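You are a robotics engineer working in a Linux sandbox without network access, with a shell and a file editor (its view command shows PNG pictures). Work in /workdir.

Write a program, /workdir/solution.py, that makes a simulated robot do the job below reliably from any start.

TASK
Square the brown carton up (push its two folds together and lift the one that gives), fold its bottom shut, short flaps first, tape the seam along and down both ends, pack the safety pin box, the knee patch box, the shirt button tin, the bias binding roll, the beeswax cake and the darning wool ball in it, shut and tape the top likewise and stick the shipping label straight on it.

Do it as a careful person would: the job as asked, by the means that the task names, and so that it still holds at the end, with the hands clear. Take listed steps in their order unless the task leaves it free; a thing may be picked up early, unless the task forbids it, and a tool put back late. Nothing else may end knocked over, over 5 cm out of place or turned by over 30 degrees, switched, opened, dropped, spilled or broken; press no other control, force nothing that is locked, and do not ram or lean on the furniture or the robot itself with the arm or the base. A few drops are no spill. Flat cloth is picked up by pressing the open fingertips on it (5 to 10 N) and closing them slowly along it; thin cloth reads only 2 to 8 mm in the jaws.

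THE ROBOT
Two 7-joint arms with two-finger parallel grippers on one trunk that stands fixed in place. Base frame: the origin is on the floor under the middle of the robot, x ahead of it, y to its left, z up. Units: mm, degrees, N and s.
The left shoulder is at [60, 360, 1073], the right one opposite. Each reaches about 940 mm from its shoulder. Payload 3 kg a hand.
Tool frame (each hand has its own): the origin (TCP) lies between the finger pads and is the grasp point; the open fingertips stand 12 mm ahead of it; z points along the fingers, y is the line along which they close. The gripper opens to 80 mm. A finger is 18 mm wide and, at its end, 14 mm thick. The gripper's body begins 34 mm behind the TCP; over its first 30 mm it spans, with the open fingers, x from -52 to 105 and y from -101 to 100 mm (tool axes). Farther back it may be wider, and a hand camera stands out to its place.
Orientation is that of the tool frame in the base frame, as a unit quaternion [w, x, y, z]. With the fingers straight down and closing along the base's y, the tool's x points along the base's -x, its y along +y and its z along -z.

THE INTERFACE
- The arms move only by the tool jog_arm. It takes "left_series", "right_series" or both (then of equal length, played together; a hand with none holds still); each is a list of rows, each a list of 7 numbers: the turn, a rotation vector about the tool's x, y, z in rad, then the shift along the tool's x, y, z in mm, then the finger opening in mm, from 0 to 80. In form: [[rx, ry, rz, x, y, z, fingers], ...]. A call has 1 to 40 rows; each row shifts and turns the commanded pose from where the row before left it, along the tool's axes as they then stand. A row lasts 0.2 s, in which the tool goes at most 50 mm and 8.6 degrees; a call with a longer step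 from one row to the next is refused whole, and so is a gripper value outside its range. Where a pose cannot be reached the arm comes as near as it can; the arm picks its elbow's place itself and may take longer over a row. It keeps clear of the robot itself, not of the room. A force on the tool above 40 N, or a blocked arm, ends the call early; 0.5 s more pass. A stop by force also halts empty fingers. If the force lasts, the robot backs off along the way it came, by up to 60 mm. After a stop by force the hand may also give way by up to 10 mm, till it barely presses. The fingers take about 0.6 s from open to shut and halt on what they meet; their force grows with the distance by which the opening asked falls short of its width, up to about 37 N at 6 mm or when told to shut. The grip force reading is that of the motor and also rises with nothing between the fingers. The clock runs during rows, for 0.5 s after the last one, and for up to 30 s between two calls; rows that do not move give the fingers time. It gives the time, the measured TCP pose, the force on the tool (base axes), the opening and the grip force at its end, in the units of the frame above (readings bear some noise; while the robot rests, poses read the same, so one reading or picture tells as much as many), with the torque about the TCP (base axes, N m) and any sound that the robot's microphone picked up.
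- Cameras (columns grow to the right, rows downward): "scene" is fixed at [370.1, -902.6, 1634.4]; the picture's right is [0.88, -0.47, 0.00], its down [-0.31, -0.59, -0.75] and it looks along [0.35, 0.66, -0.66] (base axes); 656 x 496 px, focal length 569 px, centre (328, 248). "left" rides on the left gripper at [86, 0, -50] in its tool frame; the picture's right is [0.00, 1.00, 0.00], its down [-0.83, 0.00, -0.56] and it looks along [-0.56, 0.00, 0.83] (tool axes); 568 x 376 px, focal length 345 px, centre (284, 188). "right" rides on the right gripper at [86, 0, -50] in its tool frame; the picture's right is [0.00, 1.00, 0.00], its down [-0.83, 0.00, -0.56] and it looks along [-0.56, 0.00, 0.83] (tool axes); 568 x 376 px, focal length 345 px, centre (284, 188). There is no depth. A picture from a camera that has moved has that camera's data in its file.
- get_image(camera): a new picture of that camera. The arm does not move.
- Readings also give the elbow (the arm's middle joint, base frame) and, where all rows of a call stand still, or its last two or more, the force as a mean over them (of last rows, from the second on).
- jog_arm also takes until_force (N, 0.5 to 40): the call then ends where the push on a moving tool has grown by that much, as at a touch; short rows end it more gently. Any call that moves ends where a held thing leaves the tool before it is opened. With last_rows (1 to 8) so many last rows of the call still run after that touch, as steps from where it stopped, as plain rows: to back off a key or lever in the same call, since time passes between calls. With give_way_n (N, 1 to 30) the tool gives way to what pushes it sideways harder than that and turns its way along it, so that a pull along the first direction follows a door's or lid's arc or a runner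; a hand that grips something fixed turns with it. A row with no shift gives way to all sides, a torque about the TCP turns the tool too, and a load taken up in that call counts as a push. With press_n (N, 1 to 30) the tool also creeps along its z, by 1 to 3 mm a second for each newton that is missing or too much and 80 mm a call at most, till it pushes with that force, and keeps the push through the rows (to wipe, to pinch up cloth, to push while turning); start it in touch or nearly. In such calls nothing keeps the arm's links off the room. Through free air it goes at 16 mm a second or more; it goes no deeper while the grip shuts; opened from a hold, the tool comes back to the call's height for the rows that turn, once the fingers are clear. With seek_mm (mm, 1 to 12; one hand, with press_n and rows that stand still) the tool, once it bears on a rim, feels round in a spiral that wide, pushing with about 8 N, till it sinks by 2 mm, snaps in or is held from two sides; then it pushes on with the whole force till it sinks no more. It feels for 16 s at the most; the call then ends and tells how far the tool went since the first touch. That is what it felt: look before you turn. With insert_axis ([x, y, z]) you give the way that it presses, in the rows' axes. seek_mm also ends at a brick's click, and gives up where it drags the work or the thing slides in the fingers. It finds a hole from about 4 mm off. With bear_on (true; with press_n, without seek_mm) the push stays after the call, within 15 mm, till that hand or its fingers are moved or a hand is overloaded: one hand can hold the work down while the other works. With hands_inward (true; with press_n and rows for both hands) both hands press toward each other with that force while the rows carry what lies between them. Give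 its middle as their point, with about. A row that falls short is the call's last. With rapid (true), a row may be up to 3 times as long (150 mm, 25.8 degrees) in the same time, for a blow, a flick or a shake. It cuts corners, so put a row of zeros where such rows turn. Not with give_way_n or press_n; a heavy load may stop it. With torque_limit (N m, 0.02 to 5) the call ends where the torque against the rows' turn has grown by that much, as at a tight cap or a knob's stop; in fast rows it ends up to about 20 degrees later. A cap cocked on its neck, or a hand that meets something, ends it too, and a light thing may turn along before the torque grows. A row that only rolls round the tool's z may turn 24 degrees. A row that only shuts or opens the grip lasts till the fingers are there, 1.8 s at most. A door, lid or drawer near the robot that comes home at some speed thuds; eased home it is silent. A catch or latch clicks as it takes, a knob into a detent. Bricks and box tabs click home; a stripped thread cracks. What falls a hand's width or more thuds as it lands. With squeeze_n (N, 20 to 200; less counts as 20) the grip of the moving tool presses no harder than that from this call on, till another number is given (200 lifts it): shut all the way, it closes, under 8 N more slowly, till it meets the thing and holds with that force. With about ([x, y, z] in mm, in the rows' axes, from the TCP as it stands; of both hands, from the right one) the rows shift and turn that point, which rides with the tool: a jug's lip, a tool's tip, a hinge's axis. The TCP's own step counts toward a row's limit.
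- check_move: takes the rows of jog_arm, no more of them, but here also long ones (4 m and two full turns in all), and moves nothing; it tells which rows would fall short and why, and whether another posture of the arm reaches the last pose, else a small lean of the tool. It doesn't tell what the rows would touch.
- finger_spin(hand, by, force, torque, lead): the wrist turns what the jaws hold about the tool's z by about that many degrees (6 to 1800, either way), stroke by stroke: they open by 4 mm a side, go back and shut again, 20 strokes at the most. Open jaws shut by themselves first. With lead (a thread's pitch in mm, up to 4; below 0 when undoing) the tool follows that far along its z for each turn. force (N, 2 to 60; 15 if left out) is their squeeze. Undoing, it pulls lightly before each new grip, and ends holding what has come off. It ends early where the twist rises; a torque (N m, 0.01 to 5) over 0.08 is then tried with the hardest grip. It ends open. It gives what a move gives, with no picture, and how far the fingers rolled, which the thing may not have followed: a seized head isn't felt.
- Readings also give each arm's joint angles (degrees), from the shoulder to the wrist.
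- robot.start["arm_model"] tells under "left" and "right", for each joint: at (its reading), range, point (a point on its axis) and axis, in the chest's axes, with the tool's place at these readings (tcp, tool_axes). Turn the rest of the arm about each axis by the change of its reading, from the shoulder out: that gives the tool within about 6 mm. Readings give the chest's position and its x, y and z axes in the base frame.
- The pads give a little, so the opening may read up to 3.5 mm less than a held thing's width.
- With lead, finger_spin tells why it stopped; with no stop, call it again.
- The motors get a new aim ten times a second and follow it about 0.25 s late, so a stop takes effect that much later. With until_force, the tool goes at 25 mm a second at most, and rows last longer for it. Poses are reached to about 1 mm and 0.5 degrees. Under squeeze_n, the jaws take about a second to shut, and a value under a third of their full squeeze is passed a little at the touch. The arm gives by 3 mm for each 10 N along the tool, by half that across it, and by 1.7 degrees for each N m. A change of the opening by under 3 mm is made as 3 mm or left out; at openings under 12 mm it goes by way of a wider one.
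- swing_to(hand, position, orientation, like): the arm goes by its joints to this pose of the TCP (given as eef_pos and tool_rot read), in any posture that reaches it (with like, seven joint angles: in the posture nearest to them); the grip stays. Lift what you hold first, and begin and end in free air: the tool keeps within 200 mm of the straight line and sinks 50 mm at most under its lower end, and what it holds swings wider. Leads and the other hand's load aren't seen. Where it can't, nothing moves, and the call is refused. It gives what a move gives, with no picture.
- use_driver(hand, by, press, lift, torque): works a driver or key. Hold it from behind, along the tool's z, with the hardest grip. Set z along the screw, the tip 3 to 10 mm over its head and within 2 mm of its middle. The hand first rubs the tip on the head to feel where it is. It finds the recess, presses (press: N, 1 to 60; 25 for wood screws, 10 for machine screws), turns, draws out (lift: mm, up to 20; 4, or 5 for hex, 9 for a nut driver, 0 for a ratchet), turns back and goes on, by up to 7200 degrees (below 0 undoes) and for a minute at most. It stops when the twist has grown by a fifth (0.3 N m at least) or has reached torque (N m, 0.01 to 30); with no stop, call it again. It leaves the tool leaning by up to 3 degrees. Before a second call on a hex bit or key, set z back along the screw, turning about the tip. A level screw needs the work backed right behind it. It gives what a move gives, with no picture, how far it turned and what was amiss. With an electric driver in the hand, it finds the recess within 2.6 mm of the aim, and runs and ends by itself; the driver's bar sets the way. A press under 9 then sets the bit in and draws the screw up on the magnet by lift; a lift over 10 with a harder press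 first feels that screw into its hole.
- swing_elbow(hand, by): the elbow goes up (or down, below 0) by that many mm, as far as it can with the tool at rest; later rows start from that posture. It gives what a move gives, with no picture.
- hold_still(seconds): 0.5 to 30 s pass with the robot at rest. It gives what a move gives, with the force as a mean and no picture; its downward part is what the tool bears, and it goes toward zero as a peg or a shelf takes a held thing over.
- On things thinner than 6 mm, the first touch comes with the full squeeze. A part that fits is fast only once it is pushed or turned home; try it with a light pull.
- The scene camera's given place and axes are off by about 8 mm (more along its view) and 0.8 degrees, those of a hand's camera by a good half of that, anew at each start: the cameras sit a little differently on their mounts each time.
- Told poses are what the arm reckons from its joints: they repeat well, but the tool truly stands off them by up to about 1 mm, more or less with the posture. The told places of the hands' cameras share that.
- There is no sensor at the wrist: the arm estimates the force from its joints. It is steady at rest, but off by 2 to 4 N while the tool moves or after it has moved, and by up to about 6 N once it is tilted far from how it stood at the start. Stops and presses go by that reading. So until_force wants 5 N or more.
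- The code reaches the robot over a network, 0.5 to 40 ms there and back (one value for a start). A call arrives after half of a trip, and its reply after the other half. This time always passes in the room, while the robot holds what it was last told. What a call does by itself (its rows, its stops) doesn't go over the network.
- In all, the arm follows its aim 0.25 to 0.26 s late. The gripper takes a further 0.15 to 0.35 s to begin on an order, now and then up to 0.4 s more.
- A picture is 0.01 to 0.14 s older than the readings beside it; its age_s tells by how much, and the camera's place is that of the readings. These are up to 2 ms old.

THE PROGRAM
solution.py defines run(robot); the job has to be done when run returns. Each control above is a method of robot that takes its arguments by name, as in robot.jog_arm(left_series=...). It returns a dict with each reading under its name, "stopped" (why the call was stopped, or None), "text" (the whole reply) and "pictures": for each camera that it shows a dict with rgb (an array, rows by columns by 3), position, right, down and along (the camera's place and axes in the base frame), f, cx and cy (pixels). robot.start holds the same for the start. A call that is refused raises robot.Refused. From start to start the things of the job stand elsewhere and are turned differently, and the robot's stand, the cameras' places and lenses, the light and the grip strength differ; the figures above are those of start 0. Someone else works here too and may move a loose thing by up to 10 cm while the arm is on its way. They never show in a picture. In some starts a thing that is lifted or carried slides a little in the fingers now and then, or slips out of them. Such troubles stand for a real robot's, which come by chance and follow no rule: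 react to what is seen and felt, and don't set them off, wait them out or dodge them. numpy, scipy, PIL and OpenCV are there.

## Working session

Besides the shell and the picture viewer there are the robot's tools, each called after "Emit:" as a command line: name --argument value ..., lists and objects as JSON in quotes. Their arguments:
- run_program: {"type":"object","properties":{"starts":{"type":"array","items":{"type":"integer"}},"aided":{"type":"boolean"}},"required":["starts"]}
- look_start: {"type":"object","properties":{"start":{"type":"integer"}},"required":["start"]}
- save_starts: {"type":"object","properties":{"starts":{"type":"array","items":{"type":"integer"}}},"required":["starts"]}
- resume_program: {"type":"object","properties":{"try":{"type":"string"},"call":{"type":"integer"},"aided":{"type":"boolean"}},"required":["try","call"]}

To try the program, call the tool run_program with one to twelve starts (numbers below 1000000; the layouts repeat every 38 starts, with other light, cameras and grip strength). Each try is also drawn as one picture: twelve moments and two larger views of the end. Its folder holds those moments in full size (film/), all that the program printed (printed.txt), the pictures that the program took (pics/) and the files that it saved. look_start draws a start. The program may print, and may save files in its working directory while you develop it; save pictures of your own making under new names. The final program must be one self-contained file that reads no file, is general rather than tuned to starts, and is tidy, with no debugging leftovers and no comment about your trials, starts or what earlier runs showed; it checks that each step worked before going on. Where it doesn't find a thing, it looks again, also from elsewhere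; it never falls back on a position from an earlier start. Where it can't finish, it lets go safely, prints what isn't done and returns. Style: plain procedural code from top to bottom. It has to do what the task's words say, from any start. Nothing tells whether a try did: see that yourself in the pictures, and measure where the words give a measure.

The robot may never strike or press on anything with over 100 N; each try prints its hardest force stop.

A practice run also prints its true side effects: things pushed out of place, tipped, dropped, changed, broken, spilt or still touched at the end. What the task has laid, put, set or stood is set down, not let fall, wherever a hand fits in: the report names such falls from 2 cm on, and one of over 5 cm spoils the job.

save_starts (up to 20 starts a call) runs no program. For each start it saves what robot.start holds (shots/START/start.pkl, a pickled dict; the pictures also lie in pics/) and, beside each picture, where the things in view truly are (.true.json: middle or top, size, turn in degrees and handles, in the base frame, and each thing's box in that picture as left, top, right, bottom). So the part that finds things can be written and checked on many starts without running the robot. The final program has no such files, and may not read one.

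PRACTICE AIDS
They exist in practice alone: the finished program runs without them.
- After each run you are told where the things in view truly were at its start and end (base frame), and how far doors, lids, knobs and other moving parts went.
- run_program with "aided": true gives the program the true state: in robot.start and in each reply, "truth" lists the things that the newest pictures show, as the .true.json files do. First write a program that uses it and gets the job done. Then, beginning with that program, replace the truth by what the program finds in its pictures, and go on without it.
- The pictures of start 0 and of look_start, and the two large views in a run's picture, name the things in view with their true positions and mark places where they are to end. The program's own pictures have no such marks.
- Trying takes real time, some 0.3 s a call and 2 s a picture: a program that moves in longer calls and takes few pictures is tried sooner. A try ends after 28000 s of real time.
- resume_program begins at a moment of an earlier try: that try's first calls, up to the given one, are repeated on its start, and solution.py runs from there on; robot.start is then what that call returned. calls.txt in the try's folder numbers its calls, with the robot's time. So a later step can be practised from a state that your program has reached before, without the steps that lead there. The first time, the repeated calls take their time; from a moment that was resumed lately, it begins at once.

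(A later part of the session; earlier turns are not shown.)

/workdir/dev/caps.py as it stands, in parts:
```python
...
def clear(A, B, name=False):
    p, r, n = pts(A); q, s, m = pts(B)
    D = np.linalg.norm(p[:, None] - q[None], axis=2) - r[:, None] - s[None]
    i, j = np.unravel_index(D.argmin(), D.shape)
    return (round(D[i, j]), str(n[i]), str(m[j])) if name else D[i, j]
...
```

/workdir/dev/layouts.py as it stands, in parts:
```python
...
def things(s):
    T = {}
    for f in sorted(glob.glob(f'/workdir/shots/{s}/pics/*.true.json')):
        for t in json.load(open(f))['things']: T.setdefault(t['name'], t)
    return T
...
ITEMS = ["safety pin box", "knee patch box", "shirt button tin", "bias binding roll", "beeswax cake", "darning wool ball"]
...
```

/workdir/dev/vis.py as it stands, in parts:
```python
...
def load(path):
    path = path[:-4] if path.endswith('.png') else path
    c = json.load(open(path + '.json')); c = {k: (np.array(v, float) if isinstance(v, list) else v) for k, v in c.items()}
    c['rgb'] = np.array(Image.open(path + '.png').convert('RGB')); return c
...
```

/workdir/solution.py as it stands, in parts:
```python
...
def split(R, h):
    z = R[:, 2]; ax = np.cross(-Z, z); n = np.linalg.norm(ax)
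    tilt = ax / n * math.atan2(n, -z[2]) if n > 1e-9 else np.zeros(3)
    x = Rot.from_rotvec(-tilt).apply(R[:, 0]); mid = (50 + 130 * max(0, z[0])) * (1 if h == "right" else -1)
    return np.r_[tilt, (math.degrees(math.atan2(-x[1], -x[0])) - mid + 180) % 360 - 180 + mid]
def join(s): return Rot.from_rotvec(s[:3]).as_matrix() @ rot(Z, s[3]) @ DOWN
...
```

View /tmp/m.png

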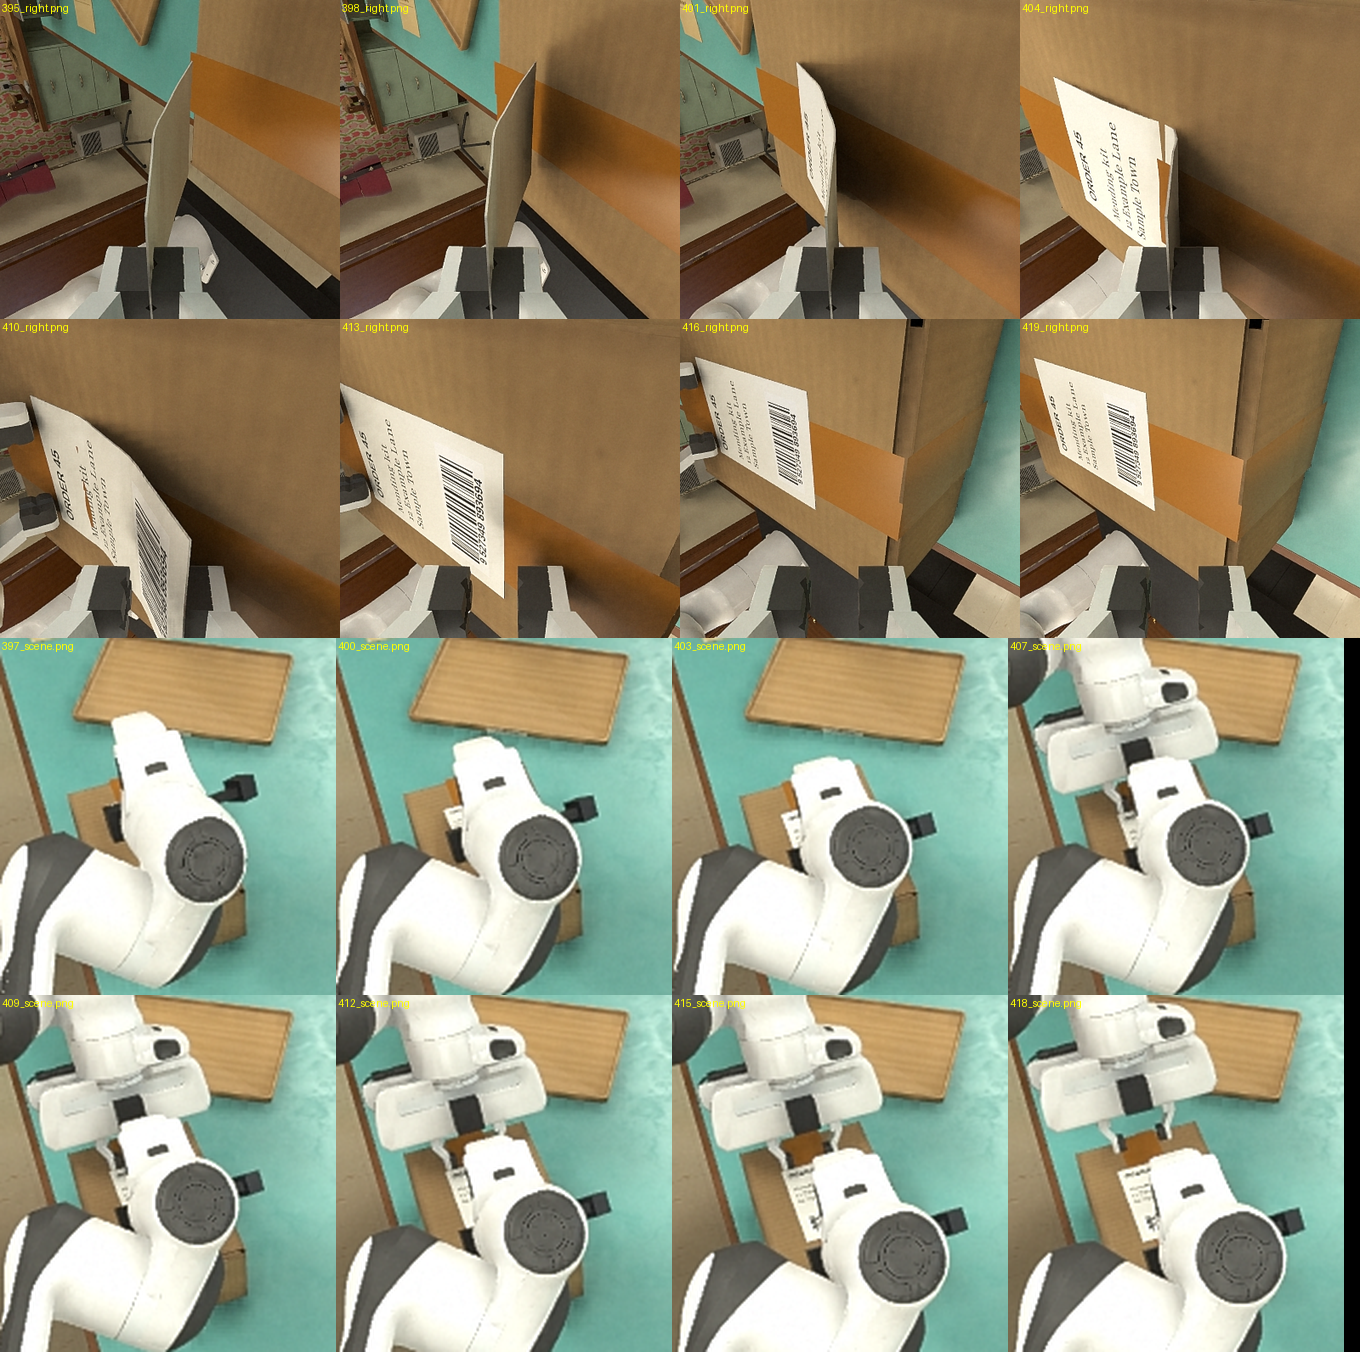

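```bash
cd /workdir/dev; python3 - <<'PYEOF'
from layouts import *
import pickle
for s in range(38):
    T=things(s); st=pickle.load(open(f'/workdir/shots/{s}/start.pkl','rb'))
    f=lambda n:(f"{T[n]['centre'][0]:.0f},{T[n]['centre'][1]:.0f}/{T[n]['yaw']:.0f}" if n in T else '-')
    print(s,'C',f('brown carton'),'G',f('teal tape gun'),'T',f('order tray'),'L',f('shipping label'),'n',sum(i in T for i in ITEMS),'parts',sum('carton' in k for k in T), [round(v) for v in st['left_eef_pos']],[round(v) for v in st['right_eef_pos']])
PYEOF
cat lanes.py | head -40
```

```text
0 C 670,-89/-70 G - T 743,187/0 L 648,-592/-83 n 6 parts 8 [609, 208, 1154] [471, -258, 1153]
1 C 646,-92/-75 G 651,-435/2 T - L 610,-585/-111 n 6 parts 8 [549, 221, 1206] [480, -243, 1212]
2 C 535,-10/-90 G - T 565,292/-17 L 484,-510/-90 n 6 parts 6 [501, 350, 1120] [508, -85, 1223]
3 C 714,76/-80 G 751,-334/-5 T - L 722,-508/-102 n 6 parts 8 [479, 376, 1192] [540, -114, 1150]
4 C 672,-91/-97 G - T - L 621,-604/-68 n 6 parts 9 [576, 235, 1211] [612, -172, 1158]
5 C 625,-128/-106 G - T - L 574,-632/-103 n 6 parts 9 [512, 165, 1207] [539, -202, 1178]
6 C 658,21/-81 G - T 759,289/172 L 691,-504/-88 n 6 parts 8 [611, 312, 1169] [477, -85, 1216]
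7 C 685,-10/-90 G 710,-369/0 T - L 634,-510/-90 n 6 parts 8 [517, 281, 1191] [608, -161, 1178]
8 C 655,56/-54 G 729,-338/7 T - L 669,-505/-89 n 6 parts 8 [513, 344, 1173] [537, -119, 1145]
9 C 550,-35/30 G 546,-435/-3 T 615,294/6 L 506,-598/-120 n 6 parts 6 [449, 294, 1204] [593, -215, 1200]
10 C - G - T 623,304/166 L 559,-489/-72 n 6 parts 8 [438, 269, 1178] [533, -92, 1219]
11 C 731,75/-90 G 701,-276/-1 T 700,401/9 L 604,-435/-89 n 6 parts 7 [524, 446, 1208] [607, -114, 1173]
12 C - G - T - L 589,-507/-67 n 6 parts 9 [500, 393, 1133] [586, -96, 1156]
13 C 554,33/-63 G - T 706,332/-147 L 582,-505/-111 n 6 parts 8 [549, 294, 1202] [514, -129, 1194]
14 C 535,40/-90 G - T 555,285/0 L 484,-460/-90 n 6 parts 8 [479, 277, 1163] [616, -107, 1165]
15 C 578,26/-72 G 596,-318/-4 T 624,360/-100 L 567,-488/-97 n 6 parts 7 [419, 298, 1160] [581, -127, 1225]
16 C 604,-55/-28 G - T 662,287/-22 L 585,-606/-65 n 6 parts 5 [604, 331, 1181] [481, -221, 1185]
17 C 690,-13/-60 G - T 740,288/-168 L 687,-560/-73 n 6 parts 7 [568, 314, 1207] [540, -132, 1224]
18 C 595,-21/-54 G 647,-373/5 T - L 577,-530/-103 n 6 parts 8 [472, 214, 1170] [645, -185, 1218]
19 C 625,-80/-104 G - T 769,235/19 L 541,-574/-93 n 6 parts 8 [534, 221, 1122] [567, -223, 1188]
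20 C 635,-60/-90 G - T - L 584,-560/-90 n 6 parts 9 [512, 216, 1138] [568, -182, 1142]
21 C 685,-110/-90 G - T - L 634,-610/-90 n 6 parts 9 [520, 159, 1137] [619, -220, 1204]
22 C - G 621,-479/4 T 697,212/-142 L 510,-637/-111 n 6 parts 4 [606, 305, 1130] [580, -297, 1202]
23 C 605,81/-79 G 629,-293/-3 T - L 488,-450/-84 n 6 parts 8 [492, 449, 1223] [507, -108, 1194]
24 C 680,0/-74 G - T 724,332/154 L 670,-535/-91 n 6 parts 8 [562, 314, 1179] [512, -187, 1168]
25 C - G - T 680,226/174 L 542,-578/-92 n 6 parts 6 [584, 295, 1130] [588, -221, 1158]
26 C 703,-57/-80 G 710,-419/0 T - L - n 6 parts 9 [582, 298, 1126] [667, -200, 1132]
27 C 685,-60/-90 G - T - L 634,-560/-90 n 6 parts 7 [600, 321, 1172] [555, -183, 1215]
28 C 708,-118/-69 G - T - L 625,-626/-78 n 6 parts 9 [563, 237, 1160] [580, -262, 1180]
29 C 645,76/-78 G 715,-270/-1 T - L 600,-431/-111 n 6 parts 8 [405, 357, 1140] [607, -97, 1201]
30 C 589,-96/-88 G 623,-423/-4 T 615,259/3 L 485,-593/-92 n 6 parts 7 [536, 242, 1218] [561, -278, 1155]
31 C 635,-110/-90 G - T 717,180/-93 L 584,-610/-90 n 6 parts 8 [561, 205, 1118] [624, -261, 1186]
32 C 585,40/-90 G - T 601,394/-15 L 534,-460/-90 n 6 parts 7 [520, 439, 1210] [595, -139, 1223]
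33 C - G 566,-326/-9 T 597,383/11 L 462,-503/-103 n 6 parts 7 [537, 349, 1137] [523, -142, 1158]
34 C 707,-126/-100 G 774,-470/1 T 746,138/2 L 641,-643/-74 n 6 parts 7 [497, 180, 1124] [606, -343, 1165]
35 C 650,2/-89 G - T 595,349/91 L 543,-463/-87 n 6 parts 8 [504, 416, 1133] [623, -106, 1151]
36 C 535,40/-90 G - T - L 484,-460/-90 n 6 parts 9 [454, 285, 1214] [579, -103, 1147]
37 C 735,-60/-90 G - T - L 684,-560/-90 n 6 parts 8 [579, 258, 1121] [655, -178, 1211]
from layouts import *
def R2(d): a=math.radians(d); return np.array([[math.cos(a),-math.sin(a)],[math.sin(a),math.cos(a)]])
def layout(s):
    T=things(s); k=T['brown carton']; u=R2(k['yaw'])[:,0]
    nom=np.array(k['centre'][:2])+75*u
    its=np.array([T[i]['centre'][:2] for i in ITEMS]); tray=rect(its.mean(0),(300,200),T[ITEMS[0]]['yaw']-4)
    g=T['teal tape gun']; G=lambda x,y: np.array(g['centre'][:2])+R2(g['yaw'])@[x,y]
    return dict(nom=nom,yaw=k['yaw'],tray=tray,roll=G(35.5,8.5),handle=G(-94,-18),gun=G(0,0),gyaw=g['yaw'],label=np.array(T['shipping label']['centre'][:2]),lyaw=T['shipping label']['yaw'],c=np.array(k['centre'][:2]))
if __name__=='__main__':
  for s in range(38):
    try: L=layout(s)
    except KeyError as e: print(s,'missing',e); continue
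    i=L['tray'][:,1].argmin()
    print(s,'nom',L['nom'].round(),L['yaw'],'roll',L['roll'].round(),'tray corner',L['tray'][i].round(),'trayx',L['tray'][:,0].min().round(),'lane',round(L['roll'][1]+54),round(L['tray'][i,1]),'label',L['label'],L['lyaw'])
```

```bash
cd /workdir/dev; python3 - <<'PYEOF'
from layouts import *
import pickle
P=[];F=[];Zs=set();names={}
for s in range(38):
    T=things(s); st=pickle.load(open(f'/workdir/shots/{s}/start.pkl','rb')); c=st['pictures']['scene']
    P.append(list(c['position'])+[c['f'],st['pictures']['left']['f'],st['pictures']['right']['f']]+list(st['chest position'])+list(st['pictures']['left']['position']-np.array(st['left_eef_pos'])))
    Zs|={(n,T[n]['centre'][2]) for n in ('shipping label','knee patch box') if n in T}
    for n,t in T.items():
        if 'carton' not in n and n not in ITEMS: names.setdefault(n,[]).append(t['centre']+[t.get('foot_top_z',[0,0])[1]]+list(t.get('size',[0,0])[:2]))
P=np.array(P); print(P.min(0).round(),P.max(0).round()); print(Zs)
for n,v in names.items():
    v=np.array(v); 
    if v[:,0].min()<1000: print(n,len(v),v.min(0)[:4],v.max(0)[:2],v[0,4:])
print(st.keys()); print(st['chest axes'], st['pictures']['left'].keys())
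m=st['arm_model']['left']; print({k:np.round(v,2).tolist() for k,v in m.items()})
PYEOF
```

```text
[ 4.000e+01 -1.314e+03  1.499e+03  3.950e+02  3.450e+02  3.450e+02
 -0.000e+00 -0.000e+00  1.073e+03 -8.700e+01 -1.000e+00  4.900e+01] [ 7.000e+02  1.134e+03  2.177e+03  6.810e+02  3.450e+02  3.450e+02
  0.000e+00  0.000e+00  1.073e+03 -8.600e+01  1.000e+00  5.000e+01]
{('knee patch box', 898.0), ('shipping label', 955.0)}
shipping label 37 [ 462. -643.  955.  956.] [ 722. -431.] [ 76. 114.]
order tray 21 [555. 138. 887. 894.] [769. 401.] [300. 200.]
teal tape gun 15 [ 546. -479.  909.  938.] [ 774. -270.] [307. 125.]
rubber stamp 7 [570. 460. 919. 958.] [720. 610.] [62. 32.]
repair ticket 7 [470. 460. 881. 881.] [670. 560.] [100.  70.]
gummed tape dispenser lever 1 [ 655.  672. 1066.    0.] [655. 672.] [0. 0.]
ink pad 1 [800. 460. 888. 896.] [800. 460.] [110. 144.]
dict_keys(['stopped', 'text', 'time_s', 'left_eef_pos', 'left_tool_rot', 'left_ft_force', 'left_ft_torque', 'left_finger_gap', 'left_finger_force', 'left_joint angles', 'left_elbow', 'right_eef_pos', 'right_tool_rot', 'right_ft_force', 'right_ft_torque', 'right_finger_gap', 'right_finger_force', 'right_joint angles', 'right_elbow', 'chest position', 'chest axes', 'pictures', 'arm_model'])
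[[1.0, 0.0004, 0.0], [-0.0004, 1.0, 0.0], [0.0, 0.0, 1.0]] dict_keys(['position', 'right', 'down', 'along', 'f', 'cx', 'cy', 'age_s', 'rgb'])Traceback (most recent call last):
  File "<stdin>", line 15, in <module>
    return _wrapfunc(a, 'round', decimals=decimals, out=out)
    return _wrapit(obj, method, *args, **kwds)
    result = getattr(arr, method)(*args, **kwds)
numpy._core._exceptions._UFuncOutputCastingError: Cannot cast ufunc 'multiply' output from dtype('float64') to dtype('bool') with casting rule 'same_kind'
```

```bash
cd /workdir; df -h . | tail -1; du -sh runs; mkdir -p src; cat > src/a_core.py <<'PYEOF'
"""Squares a flat carton up, shuts and tapes its bottom, packs it, shuts and tapes its top and labels it.

Units are mm, degrees and N. A pose is (position, rotation matrix) in the base frame, a waypoint is a pose
with an optional finger opening, and a place is (x, y, yaw) of a thing on the bench.
"""
import math

import cv2
import numpy as np
from scipy.optimize import least_squares
from scipy.spatial.transform import Rotation

X, Y, Z = np.eye(3)
HANDS = ("left", "right")
SIDE = {"left": 1, "right": -1}
BENCH = 880.0

TIP = np.array([0.0, 0.0, 12.0])            # fingertips in the tool frame
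CAMERA_AT = np.array([86.0, 0.0, -50.0])
CAMERA_ALONG = np.array([-0.563, 0.0, 0.8265])

state = {}


class Trouble(Exception):
    """A step did not work."""


def need(condition, otherwise):
    if not condition:
        raise Trouble(otherwise)


# ---------------------------------------------------------------- geometry

def sin(degrees):
    return math.sin(math.radians(degrees))


def cos(degrees):
    return math.cos(math.radians(degrees))


def vec(*numbers):
    return np.array(numbers, float)


def unit(v):
    return v / np.linalg.norm(v)


def heading(yaw):
    return vec(cos(yaw), sin(yaw), 0)


def yaw_of(v):
    return math.degrees(math.atan2(v[1], v[0]))


def wrap(angle, period=360):
    return (angle + period / 2) % period - period / 2


def turn(axis, degrees):
    return Rotation.from_rotvec(unit(axis) * math.radians(degrees)).as_matrix()


def spot(place, x, y, z):
    """The point at x, y in a place's own axes, at height z."""
    return vec(place[0], place[1], z) + heading(place[2]) * x + heading(place[2] + 90) * y


def axes(z, x):
    """The tool's orientation with these z and x axes."""
    return np.column_stack([x, np.cross(z, x), z])


def lean(toward, degrees, camera=-1):
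    """Fingers down and leaning toward a level direction, the camera on that side (1) or on the other (-1)."""
    return axes(toward * sin(degrees) - Z * cos(degrees), camera * (toward * cos(degrees) + Z * sin(degrees)))


def put(local, point, R, *opening):
    """The waypoint that puts a point of the tool frame at a point of the room."""
    return (point - R @ np.asarray(local, float), R, *opening)


def shifted(waypoint, by):
    return (waypoint[0] + by, *waypoint[1:])


def at_height(waypoint, z):
    return shifted(waypoint, Z * (z - waypoint[0][2]))


# ---------------------------------------------------------------- moving the arms

def begin(robot):
    state.clear()
    state.update(robot=robot, reading=robot.start, chest=np.array(robot.start["chest position"], float))
    state["model"] = {hand: {key: np.array(value, float) for key, value in robot.start["arm_model"][hand].items()}
                      for hand in HANDS}
    state["aim"] = {hand: pose(hand) for hand in HANDS}
    state["opening"] = {hand: 80.0 for hand in HANDS}
    state["mount"] = {hand: np.zeros(6) for hand in HANDS}


def pose(hand):
    w, x, y, z = state["reading"][hand + "_tool_rot"]
    return np.array(state["reading"][hand + "_eef_pos"], float), Rotation.from_quat([x, y, z, w]).as_matrix()


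def aim(hand):
    return state["aim"][hand]


def force(hand):
    return np.array(state["reading"][hand + "_ft_force"], float)


def gap(hand):
    return state["reading"][hand + "_finger_gap"]


def joints(hand):
    return np.array(state["reading"][hand + "_joint angles"], float)


def heard(sound):
    return sound in state["sounds"]


def row_steps(ways, mm, deg):
    """Cuts the hands' ways into rows of at most mm and deg, keeping the hands in step from waypoint to waypoint."""
    steps = {hand: [(*aim(hand), state["opening"][hand])] for hand in ways}
    for i in range(max(map(len, ways.values()))):
        legs, count = {}, 1
        for hand, way in ways.items():
            p, R, opening = steps[hand][-1]
            goal = way[min(i, len(way) - 1)]
            spin = Rotation.from_matrix(R.T @ goal[1]).as_rotvec()
            legs[hand] = p, R, goal[0] - p, spin, goal[2] if len(goal) > 2 else opening
            count = max(count, math.ceil(np.linalg.norm(goal[0] - p) / mm), math.ceil(np.degrees(np.linalg.norm(spin)) / deg))
        for hand, (p, R, shift, spin, opening) in legs.items():
            steps[hand] += [(p + shift * k / count, R @ Rotation.from_rotvec(spin * k / count).as_matrix(), opening)
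                            for k in range(1, count + 1)]
    return steps


def move(left=None, right=None, mm=35.0, deg=7.0, **options):
    """Moves the hands through lists of waypoints. Returns False where until_force ended the move early."""
    steps = row_steps({hand: way for hand, way in zip(HANDS, (left, right)) if way}, mm, deg)
    state["sounds"] = ""
    for first in range(0, len(next(iter(steps.values()))) - 1, 40):
        series = {}
        for hand, way in steps.items():
            part = way[first:first + 41]
            series[hand + "_series"] = [
                [float(v) for v in (*Rotation.from_matrix(a[1].T @ b[1]).as_rotvec(), *(a[1].T @ (b[0] - a[0])), b[2])]
                for a, b in zip(part, part[1:])]
            state["aim"][hand], state["opening"][hand] = part[-1][:2], part[-1][2]
        reading = state["reading"] = state["robot"].jog_arm(**series, **options)
        state["sounds"] += "".join(line for line in reading["text"].splitlines() if line.startswith("heard"))
        if reading["stopped"]:
            state["aim"] = {hand: pose(hand) for hand in HANDS}
            need("as was asked" in reading["stopped"], "a move was stopped: " + reading["stopped"])
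            return False
        if "out of reach" in reading["text"]:
            state["aim"].update({hand: pose(hand) for hand in steps})
            raise Trouble("a pose was out of reach")
    return True


def fingers(hand, opening, **options):
    move(**{hand: [(*aim(hand), opening)] * (4 if opening else 1)}, **options)


def arm_shape(hand, angles):
    """Tool position, tool axes and the elbow's swing (inward from straight up) at these joint angles."""
    model = state["model"][hand]
    turns = Rotation.from_rotvec(model["axis"] * np.radians(angles - model["at"])[:, None]).as_matrix()
    R, shift, points = np.eye(3), state["chest"], []
    for joint_turn, point in zip(turns, model["point"]):
        points.append(R @ point + shift)
        R = R @ joint_turn
        shift = points[-1] - R @ point
    reach, upper_arm = unit(points[5] - points[1]), points[3] - points[1]
    up = unit(Z - reach * reach[2])
    elbow = math.degrees(math.atan2(SIDE[hand] * upper_arm @ np.cross(reach, up), upper_arm @ up))
    return R @ model["tcp"] + shift, R @ model["tool_axes"].T, elbow


def posture(hand, goal, elbow, seeds=None):
    """Joint angles that reach a pose with the elbow near that swing and every joint clear of its stops."""
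    low, high = state["model"][hand]["range"].T

    def miss(angles):
        p, R, swing_now = arm_shape(hand, angles)
        return np.r_[p - goal[0], 200 * Rotation.from_matrix(R.T @ goal[1]).as_rotvec(), wrap(swing_now - elbow) / 20,
                     (angles - (low + high) / 2) / 500]

    bearing = yaw_of(goal[0] - 200 * goal[1][:, 2] - vec(60, 360 * SIDE[hand], 0)) * -SIDE[hand]
    seeds = seeds or [vec(bearing, 15, 0, 95, 0, 70, roll) for roll in (-160, -45, 70)]
    fits = [least_squares(miss, np.clip(seed, low + 11, high - 11), bounds=(low + 10, high - 10), ftol=1e-4, max_nfev=60)
            for seed in seeds]
    best = min(fits, key=lambda fit: fit.cost)
    need(np.linalg.norm(best.fun[:6]) < 2, "no posture reaches a pose")
    return best.x


def swing(hand, goal, elbow=0.0, seeds=None):
    """Takes a hand through free air to a pose by its joints, in a chosen posture."""
    x, y, z, w = Rotation.from_matrix(goal[1]).as_quat()
    state["reading"] = state["robot"].swing_to(hand=hand, position=goal[0].tolist(), orientation=[w, x, y, z],
                                               like=posture(hand, goal, elbow, seeds).tolist())
    state["aim"][hand] = goal[:2]
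    need(not state["reading"]["stopped"], "a swing was stopped")


def set_elbow(hand, elbow):
    """Swings the elbow round while the tool stays where it is."""
    now = arm_shape(hand, joints(hand))[2]
    for between in np.linspace(now, elbow, math.ceil(abs(elbow - now) / 35) + 1)[1:]:
        swing(hand, aim(hand), between, [joints(hand)])


def park(hand):
    swing(hand, (vec(420, 430 * SIDE[hand], 1230), lean(X, 0)))


def photo(hand):
    picture = state["robot"].get_image(camera=hand)["pictures"][hand]
    return {**{key: np.asarray(value) for key, value in picture.items()}, "hand": hand}


def viewpoint(target, distance, R):
    """The pose with this orientation from which the hand's camera looks straight at a point."""
    return put(CAMERA_AT + CAMERA_ALONG * distance, target, R)

PYEOF
cat > src/dev_log.py <<'PYEOF'

# ======== dev only
import pickle, os
def log(*a):
    with open("log.txt", "a") as f: print(*a, file=f)
DEV = {"n": 0, "views": [], "truth": {}, "marks": {}}
def _truth(r):
    t = r.get("truth") or []
    if isinstance(t, dict): t = t.get("things", t)
    return {x["name"]: x for x in t}
def _carton(T):
    c = T.get("brown carton"); s = f" C{[round(v) for v in c['centre']]}/{c['yaw']:.0f}/{c['tilt']} " if c else " "
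    for n, t in sorted(T.items()):
        if "now" in t and "carton" in n and 3 < abs(t["now"]) and abs(t["now"] - 90) > 3: s += "".join(w[0] for w in n.split()[2:]).upper().replace("F", "F") + ("k" if "back" in n else "") + f"={t['now']:.0f} "
    return s
class Spy:
    def __init__(self, robot): self.r = robot; self.start = robot.start; self.Refused = robot.Refused; DEV["truth"].update(_truth(robot.start))
    def __getattr__(self, name):
        def call(**kw):
            import sys
            f = sys._getframe(1); who = []
            while f:
                if f.f_code.co_name not in ("move", "swing", "fingers", "photo", "<lambda>", "<listcomp>"): who.append(f"{f.f_code.co_name}:{f.f_lineno}")
                f = f.f_back
            try: r = getattr(self.r, name)(**kw)
            except self.Refused as err:
                log(f"[{DEV['n']}] {who[0]} {name} REFUSED {str(err)[:300]}"); raise
            DEV["n"] += 1; T = _truth(r); DEV["truth"].update(T); DEV["last"] = T
            if name == "get_image":
                pic = dict(r["pictures"][kw["camera"]]); pic["png"] = cv2.imencode(".png", np.asarray(pic.pop("rgb"))[..., ::-1])[1].tobytes()
                rd = {k: v for k, v in r.items() if k not in ("pictures", "truth")}
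                os.makedirs("views", exist_ok=True)
                pickle.dump(dict(pic=pic, hand=kw["camera"], truth=T, known=dict(DEV["truth"]), reading=rd, who=who[:4], n=DEV["n"]), open(f"views/{DEV['n']:03d}.pkl", "wb"))
                log(f"[{DEV['n']}] {who[0]} photo {kw['camera']}" + _carton(T)); return r
            if name == "check_move": return r
            s = f"[{DEV['n']}] {who[0]} {name[:3]} t={r['time_s']:.0f}"
            for h in HANDS:
                p = r[h + "_eef_pos"]; F = r[h + "_ft_force"]
                if h + "_series" in kw or kw.get("hand") == h or np.linalg.norm(F) > 5.5:
                    s += f" |{h[0]} {p[0]:.0f},{p[1]:.0f},{p[2]:.1f} F={F[0]:.1f},{F[1]:.1f},{F[2]:.1f} g={r[h + '_finger_gap']}"
            if name == "swing_to": s += " q=" + ",".join(f"{v:.0f}" for v in r[kw["hand"] + "_joint angles"])
            for l in r["text"].split("\n"):
                k = l.split(":")[0]
                if not (k.startswith(("left_", "right_", "chest", "time_s", "stops so far")) or "joints allow" in k): s += " <" + l[:200].split("; the commanded pose")[0] + ">"
            log(s + (_carton(T) if T else "")); return r
        return call
PYEOF
cat > src/dev_survey.py <<'PYEOF'
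def run(robot):
    robot = Spy(robot); begin(robot)
    try:
        for hand, target in (("right", vec(660, -400, BENCH)), ("left", vec(700, 270, BENCH))):
            swing(hand, viewpoint(target, 480, lean(X, 34, 1))); photo(hand)
        park("right"); park("left"); photo("scene")
        c = DEV["truth"]["brown carton"]; mid = spot((*c["centre"][:2], c["yaw"]), 75, 0, BENCH)
        for hand in HANDS:
            for R in (lean(X, 34, 1), lean(-Y * SIDE[hand], 10), lean(X, 0)):
                swing(hand, viewpoint(mid, 420, R)); photo(hand)
            park(hand)
    except Trouble as t: log("TROUBLE", t)
    pickle.dump(DEV["truth"], open("truth.pkl", "wb"))
PYEOF
cat > b.sh <<'PYEOF'
#!/bin/bash
cd /workdir/src; cat "$@" > /workdir/solution.py; python3 -m py_compile /workdir/solution.py && echo built
PYEOF
chmod +x b.sh; ./b.sh a_core.py dev_log.py dev_survey.py
cd dev; python3 - <<'PYEOF'
import pickle,time,types
exec(open('/workdir/src/a_core.py').read())
r=types.SimpleNamespace(start=pickle.load(open('/workdir/shots/0/start.pkl','rb'))); begin(r)
for h in HANDS:
    print(h, arm_shape(h, joints(h))[2])
    for R in (lean(X,34,1), lean(-Y*SIDE[h],10), lean(X,0)):
      for y in (-150,80):
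        t=time.time(); q=posture(h, viewpoint(vec(735,y,880),420,R),0); print(q.round(), round(arm_shape(h,q)[2]), round(time.time()-t,2))
PYEOF
```

```text
/dev/vda        252G  2.1G   80G   3% /
468M	runs
built
left -0.12928501966258807
[  43.   39.    0.   51.  -25.   66. -131.] 0 0.06
[  24.    7.    2.  100.  -21.   44. -142.] 0 0.09
[ 22.  36.   0.  56.   9.  84. -68.] 0 0.09
[  4.  22.   0.  78.  10.  80. -88.] 0 0.11
[44. 43. -0. 39.  0. 98. 44.] 0 0.08
[26.  6.  2. 96. -0. 79. 28.] 0 0.06
right 3.808213722352244
[  13.    2.    7.  107.  -18.   40. -150.] 0 0.09
[  38.   25.    0.   73.  -25.   56. -132.] 0 0.08
[ -2.  22.   0.  78.  10.  81. -94.] 0 0.11
[ 17.  29.   0.  67.  10.  81. -74.] 0 0.11
[ 11.   0.  11. 102.  -0.  77.  22.] 0 0.06
[40. 25.  0. 68. -0. 87. 40.] 0 0.12
```

```bash
cd /workdir; ls; ls src dev runs | head -150; cat b.sh; wc -l src/*
```

```text
__pycache__
b.sh
crop.sh
dev
lg.sh
mk.sh
pics
runs
shots
solution.py
src
start0
two.sh
dev:
__pycache__
caps.py
cross.py
cross2.py
e1.py
e10.py
e11.py
e12.py
e13.py
e14.py
e15.py
e16.py
e17.py
e18.py
e19.py
e2.py
e20.py
e21.py
e22.py
e23.py
e24.py
e25.py
e26.py
e27.py
e28.py
e29.py
e3.py
e30.py
e31.py
e32.py
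e33.py
e34.py
e35.py
e36.py
e37.py
e38.py
e39.py
e4.py
e40.py
e41.py
e42.py
e43.py
e44.py
e45.py
e46.py
e47.py
e5.py
e6.py
e7.py
e8.py
e9.py
fit0.py
gapcalc.py
kin.py
lanes.py
layouts.py
lib0.py
lib1.py
mont.py
plan_view.py
post.py
reach.py
th.py
vis.py

runs:
003_start2
004_start7
005_start2
006_start2
007_start8
008_start8
009_start8
010_start8
011_start8
012_start8
013_start8
014_start8
015_start8
016_start8
017_start8
018_start8
019_start8
020_start8
021_start8
022_start8
023_start8
024_start8
025_start8
026_start8
027_start8
028_start8
029_start8
030_start8
031_start8
032_start8
033_start8
034_start8
035_start8
036_start8
037_start8
038_start8
039_start8
040_start8
041_start8
042_start8
043_start8
044_start8
045_start8
046_start8
047_start8
048_start8
049_start8
050_start8
051_start8
052_start8
053_start8
054_start8
055_start8
056_start8
057_start8
058_start8
059_start8
060_start8
061_start8
062_start8
063_start8
064_start8

src:
a_core.py
dev_log.py
dev_survey.py
#!/bin/bash
cd /workdir/src; cat "$@" > /workdir/solution.py; python3 -m py_compile /workdir/solution.py && echo built
  239 src/a_core.py
   46 src/dev_log.py
   13 src/dev_survey.py
  298 total
```

```bash
cd /workdir; cat src/a_core.py src/dev_log.py src/dev_survey.py
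```

```text
"""Squares a flat carton up, shuts and tapes its bottom, packs it, shuts and tapes its top and labels it.

Units are mm, degrees and N. A pose is (position, rotation matrix) in the base frame, a waypoint is a pose
with an optional finger opening, and a place is (x, y, yaw) of a thing on the bench.
"""
import math

import cv2
import numpy as np
from scipy.optimize import least_squares
from scipy.spatial.transform import Rotation

X, Y, Z = np.eye(3)
HANDS = ("left", "right")
SIDE = {"left": 1, "right": -1}
BENCH = 880.0

TIP = np.array([0.0, 0.0, 12.0])            # fingertips in the tool frame
CAMERA_AT = np.array([86.0, 0.0, -50.0])
CAMERA_ALONG = np.array([-0.563, 0.0, 0.8265])

state = {}


class Trouble(Exception):
    """A step did not work."""


def need(condition, otherwise):
    if not condition:
        raise Trouble(otherwise)


# ---------------------------------------------------------------- geometry

def sin(degrees):
    return math.sin(math.radians(degrees))


def cos(degrees):
    return math.cos(math.radians(degrees))


def vec(*numbers):
    return np.array(numbers, float)


def unit(v):
    return v / np.linalg.norm(v)


def heading(yaw):
    return vec(cos(yaw), sin(yaw), 0)


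def yaw_of(v):
    return math.degrees(math.atan2(v[1], v[0]))


def wrap(angle, period=360):
    return (angle + period / 2) % period - period / 2


def turn(axis, degrees):
    return Rotation.from_rotvec(unit(axis) * math.radians(degrees)).as_matrix()


def spot(place, x, y, z):
    """The point at x, y in a place's own axes, at height z."""
    return vec(place[0], place[1], z) + heading(place[2]) * x + heading(place[2] + 90) * y


def axes(z, x):
    """The tool's orientation with these z and x axes."""
    return np.column_stack([x, np.cross(z, x), z])


def lean(toward, degrees, camera=-1):
    """Fingers down and leaning toward a level direction, the camera on that side (1) or on the other (-1)."""
    return axes(toward * sin(degrees) - Z * cos(degrees), camera * (toward * cos(degrees) + Z * sin(degrees)))


def put(local, point, R, *opening):
    """The waypoint that puts a point of the tool frame at a point of the room."""
    return (point - R @ np.asarray(local, float), R, *opening)


def shifted(waypoint, by):
    return (waypoint[0] + by, *waypoint[1:])


def at_height(waypoint, z):
    return shifted(waypoint, Z * (z - waypoint[0][2]))


# ---------------------------------------------------------------- moving the arms

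def begin(robot):
    state.clear()
    state.update(robot=robot, reading=robot.start, chest=np.array(robot.start["chest position"], float))
    state["model"] = {hand: {key: np.array(value, float) for key, value in robot.start["arm_model"][hand].items()}
                      for hand in HANDS}
    state["aim"] = {hand: pose(hand) for hand in HANDS}
    state["opening"] = {hand: 80.0 for hand in HANDS}
    state["mount"] = {hand: np.zeros(6) for hand in HANDS}


def pose(hand):
    w, x, y, z = state["reading"][hand + "_tool_rot"]
    return np.array(state["reading"][hand + "_eef_pos"], float), Rotation.from_quat([x, y, z, w]).as_matrix()


def aim(hand):
    return state["aim"][hand]


def force(hand):
    return np.array(state["reading"][hand + "_ft_force"], float)


def gap(hand):
    return state["reading"][hand + "_finger_gap"]


def joints(hand):
    return np.array(state["reading"][hand + "_joint angles"], float)


def heard(sound):
    return sound in state["sounds"]


def row_steps(ways, mm, deg):
    """Cuts the hands' ways into rows of at most mm and deg, keeping the hands in step from waypoint to waypoint."""
    steps = {hand: [(*aim(hand), state["opening"][hand])] for hand in ways}
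    for i in range(max(map(len, ways.values()))):
        legs, count = {}, 1
        for hand, way in ways.items():
            p, R, opening = steps[hand][-1]
            goal = way[min(i, len(way) - 1)]
            spin = Rotation.from_matrix(R.T @ goal[1]).as_rotvec()
            legs[hand] = p, R, goal[0] - p, spin, goal[2] if len(goal) > 2 else opening
            count = max(count, math.ceil(np.linalg.norm(goal[0] - p) / mm), math.ceil(np.degrees(np.linalg.norm(spin)) / deg))
        for hand, (p, R, shift, spin, opening) in legs.items():
            steps[hand] += [(p + shift * k / count, R @ Rotation.from_rotvec(spin * k / count).as_matrix(), opening)
                            for k in range(1, count + 1)]
    return steps


def move(left=None, right=None, mm=35.0, deg=7.0, **options):
    """Moves the hands through lists of waypoints. Returns False where until_force ended the move early."""
    steps = row_steps({hand: way for hand, way in zip(HANDS, (left, right)) if way}, mm, deg)
    state["sounds"] = ""
    for first in range(0, len(next(iter(steps.values()))) - 1, 40):
        series = {}
        for hand, way in steps.items():
            part = way[first:first + 41]
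            series[hand + "_series"] = [
                [float(v) for v in (*Rotation.from_matrix(a[1].T @ b[1]).as_rotvec(), *(a[1].T @ (b[0] - a[0])), b[2])]
                for a, b in zip(part, part[1:])]
            state["aim"][hand], state["opening"][hand] = part[-1][:2], part[-1][2]
        reading = state["reading"] = state["robot"].jog_arm(**series, **options)
        state["sounds"] += "".join(line for line in reading["text"].splitlines() if line.startswith("heard"))
        if reading["stopped"]:
            state["aim"] = {hand: pose(hand) for hand in HANDS}
            need("as was asked" in reading["stopped"], "a move was stopped: " + reading["stopped"])
            return False
        if "out of reach" in reading["text"]:
            state["aim"].update({hand: pose(hand) for hand in steps})
            raise Trouble("a pose was out of reach")
    return True


def fingers(hand, opening, **options):
    move(**{hand: [(*aim(hand), opening)] * (4 if opening else 1)}, **options)


def arm_shape(hand, angles):
    """Tool position, tool axes and the elbow's swing (inward from straight up) at these joint angles."""
    model = state["model"][hand]
    turns = Rotation.from_rotvec(model["axis"] * np.radians(angles - model["at"])[:, None]).as_matrix()
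    R, shift, points = np.eye(3), state["chest"], []
    for joint_turn, point in zip(turns, model["point"]):
        points.append(R @ point + shift)
        R = R @ joint_turn
        shift = points[-1] - R @ point
    reach, upper_arm = unit(points[5] - points[1]), points[3] - points[1]
    up = unit(Z - reach * reach[2])
    elbow = math.degrees(math.atan2(SIDE[hand] * upper_arm @ np.cross(reach, up), upper_arm @ up))
    return R @ model["tcp"] + shift, R @ model["tool_axes"].T, elbow


def posture(hand, goal, elbow, seeds=None):
    """Joint angles that reach a pose with the elbow near that swing and every joint clear of its stops."""
    low, high = state["model"][hand]["range"].T

    def miss(angles):
        p, R, swing_now = arm_shape(hand, angles)
        return np.r_[p - goal[0], 200 * Rotation.from_matrix(R.T @ goal[1]).as_rotvec(), wrap(swing_now - elbow) / 20,
                     (angles - (low + high) / 2) / 500]

    bearing = yaw_of(goal[0] - 200 * goal[1][:, 2] - vec(60, 360 * SIDE[hand], 0)) * -SIDE[hand]
    seeds = seeds or [vec(bearing, 15, 0, 95, 0, 70, roll) for roll in (-160, -45, 70)]
    fits = [least_squares(miss, np.clip(seed, low + 11, high - 11), bounds=(low + 10, high - 10), ftol=1e-4, max_nfev=60)
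            for seed in seeds]
    best = min(fits, key=lambda fit: fit.cost)
    need(np.linalg.norm(best.fun[:6]) < 2, "no posture reaches a pose")
    return best.x


def swing(hand, goal, elbow=0.0, seeds=None):
    """Takes a hand through free air to a pose by its joints, in a chosen posture."""
    x, y, z, w = Rotation.from_matrix(goal[1]).as_quat()
    state["reading"] = state["robot"].swing_to(hand=hand, position=goal[0].tolist(), orientation=[w, x, y, z],
                                               like=posture(hand, goal, elbow, seeds).tolist())
    state["aim"][hand] = goal[:2]
    need(not state["reading"]["stopped"], "a swing was stopped")


def set_elbow(hand, elbow):
    """Swings the elbow round while the tool stays where it is."""
    now = arm_shape(hand, joints(hand))[2]
    for between in np.linspace(now, elbow, math.ceil(abs(elbow - now) / 35) + 1)[1:]:
        swing(hand, aim(hand), between, [joints(hand)])


def park(hand):
    swing(hand, (vec(420, 430 * SIDE[hand], 1230), lean(X, 0)))


def photo(hand):
    picture = state["robot"].get_image(camera=hand)["pictures"][hand]
    return {**{key: np.asarray(value) for key, value in picture.items()}, "hand": hand}


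def viewpoint(target, distance, R):
    """The pose with this orientation from which the hand's camera looks straight at a point."""
    return put(CAMERA_AT + CAMERA_ALONG * distance, target, R)


# ======== dev only
import pickle, os
def log(*a):
    with open("log.txt", "a") as f: print(*a, file=f)
DEV = {"n": 0, "views": [], "truth": {}, "marks": {}}
def _truth(r):
    t = r.get("truth") or []
    if isinstance(t, dict): t = t.get("things", t)
    return {x["name"]: x for x in t}
def _carton(T):
    c = T.get("brown carton"); s = f" C{[round(v) for v in c['centre']]}/{c['yaw']:.0f}/{c['tilt']} " if c else " "
    for n, t in sorted(T.items()):
        if "now" in t and "carton" in n and 3 < abs(t["now"]) and abs(t["now"] - 90) > 3: s += "".join(w[0] for w in n.split()[2:]).upper().replace("F", "F") + ("k" if "back" in n else "") + f"={t['now']:.0f} "
    return s
class Spy:
    def __init__(self, robot): self.r = robot; self.start = robot.start; self.Refused = robot.Refused; DEV["truth"].update(_truth(robot.start))
    def __getattr__(self, name):
        def call(**kw):
            import sys
            f = sys._getframe(1); who = []
            while f:
                if f.f_code.co_name not in ("move", "swing", "fingers", "photo", "<lambda>", "<listcomp>"): who.append(f"{f.f_code.co_name}:{f.f_lineno}")
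                f = f.f_back
            try: r = getattr(self.r, name)(**kw)
            except self.Refused as err:
                log(f"[{DEV['n']}] {who[0]} {name} REFUSED {str(err)[:300]}"); raise
            DEV["n"] += 1; T = _truth(r); DEV["truth"].update(T); DEV["last"] = T
            if name == "get_image":
                pic = dict(r["pictures"][kw["camera"]]); pic["png"] = cv2.imencode(".png", np.asarray(pic.pop("rgb"))[..., ::-1])[1].tobytes()
                rd = {k: v for k, v in r.items() if k not in ("pictures", "truth")}
                os.makedirs("views", exist_ok=True)
                pickle.dump(dict(pic=pic, hand=kw["camera"], truth=T, known=dict(DEV["truth"]), reading=rd, who=who[:4], n=DEV["n"]), open(f"views/{DEV['n']:03d}.pkl", "wb"))
                log(f"[{DEV['n']}] {who[0]} photo {kw['camera']}" + _carton(T)); return r
            if name == "check_move": return r
            s = f"[{DEV['n']}] {who[0]} {name[:3]} t={r['time_s']:.0f}"
            for h in HANDS:
                p = r[h + "_eef_pos"]; F = r[h + "_ft_force"]
                if h + "_series" in kw or kw.get("hand") == h or np.linalg.norm(F) > 5.5:
                    s += f" |{h[0]} {p[0]:.0f},{p[1]:.0f},{p[2]:.1f} F={F[0]:.1f},{F[1]:.1f},{F[2]:.1f} g={r[h + '_finger_gap']}"
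            if name == "swing_to": s += " q=" + ",".join(f"{v:.0f}" for v in r[kw["hand"] + "_joint angles"])
            for l in r["text"].split("\n"):
                k = l.split(":")[0]
                if not (k.startswith(("left_", "right_", "chest", "time_s", "stops so far")) or "joints allow" in k): s += " <" + l[:200].split("; the commanded pose")[0] + ">"
            log(s + (_carton(T) if T else "")); return r
        return call
def run(robot):
    robot = Spy(robot); begin(robot)
    try:
        for hand, target in (("right", vec(660, -400, BENCH)), ("left", vec(700, 270, BENCH))):
            swing(hand, viewpoint(target, 480, lean(X, 34, 1))); photo(hand)
        park("right"); park("left"); photo("scene")
        c = DEV["truth"]["brown carton"]; mid = spot((*c["centre"][:2], c["yaw"]), 75, 0, BENCH)
        for hand in HANDS:
            for R in (lean(X, 34, 1), lean(-Y * SIDE[hand], 10), lean(X, 0)):
                swing(hand, viewpoint(mid, 420, R)); photo(hand)
            park(hand)
    except Trouble as t: log("TROUBLE", t)
    pickle.dump(DEV["truth"], open("truth.pkl", "wb"))
```

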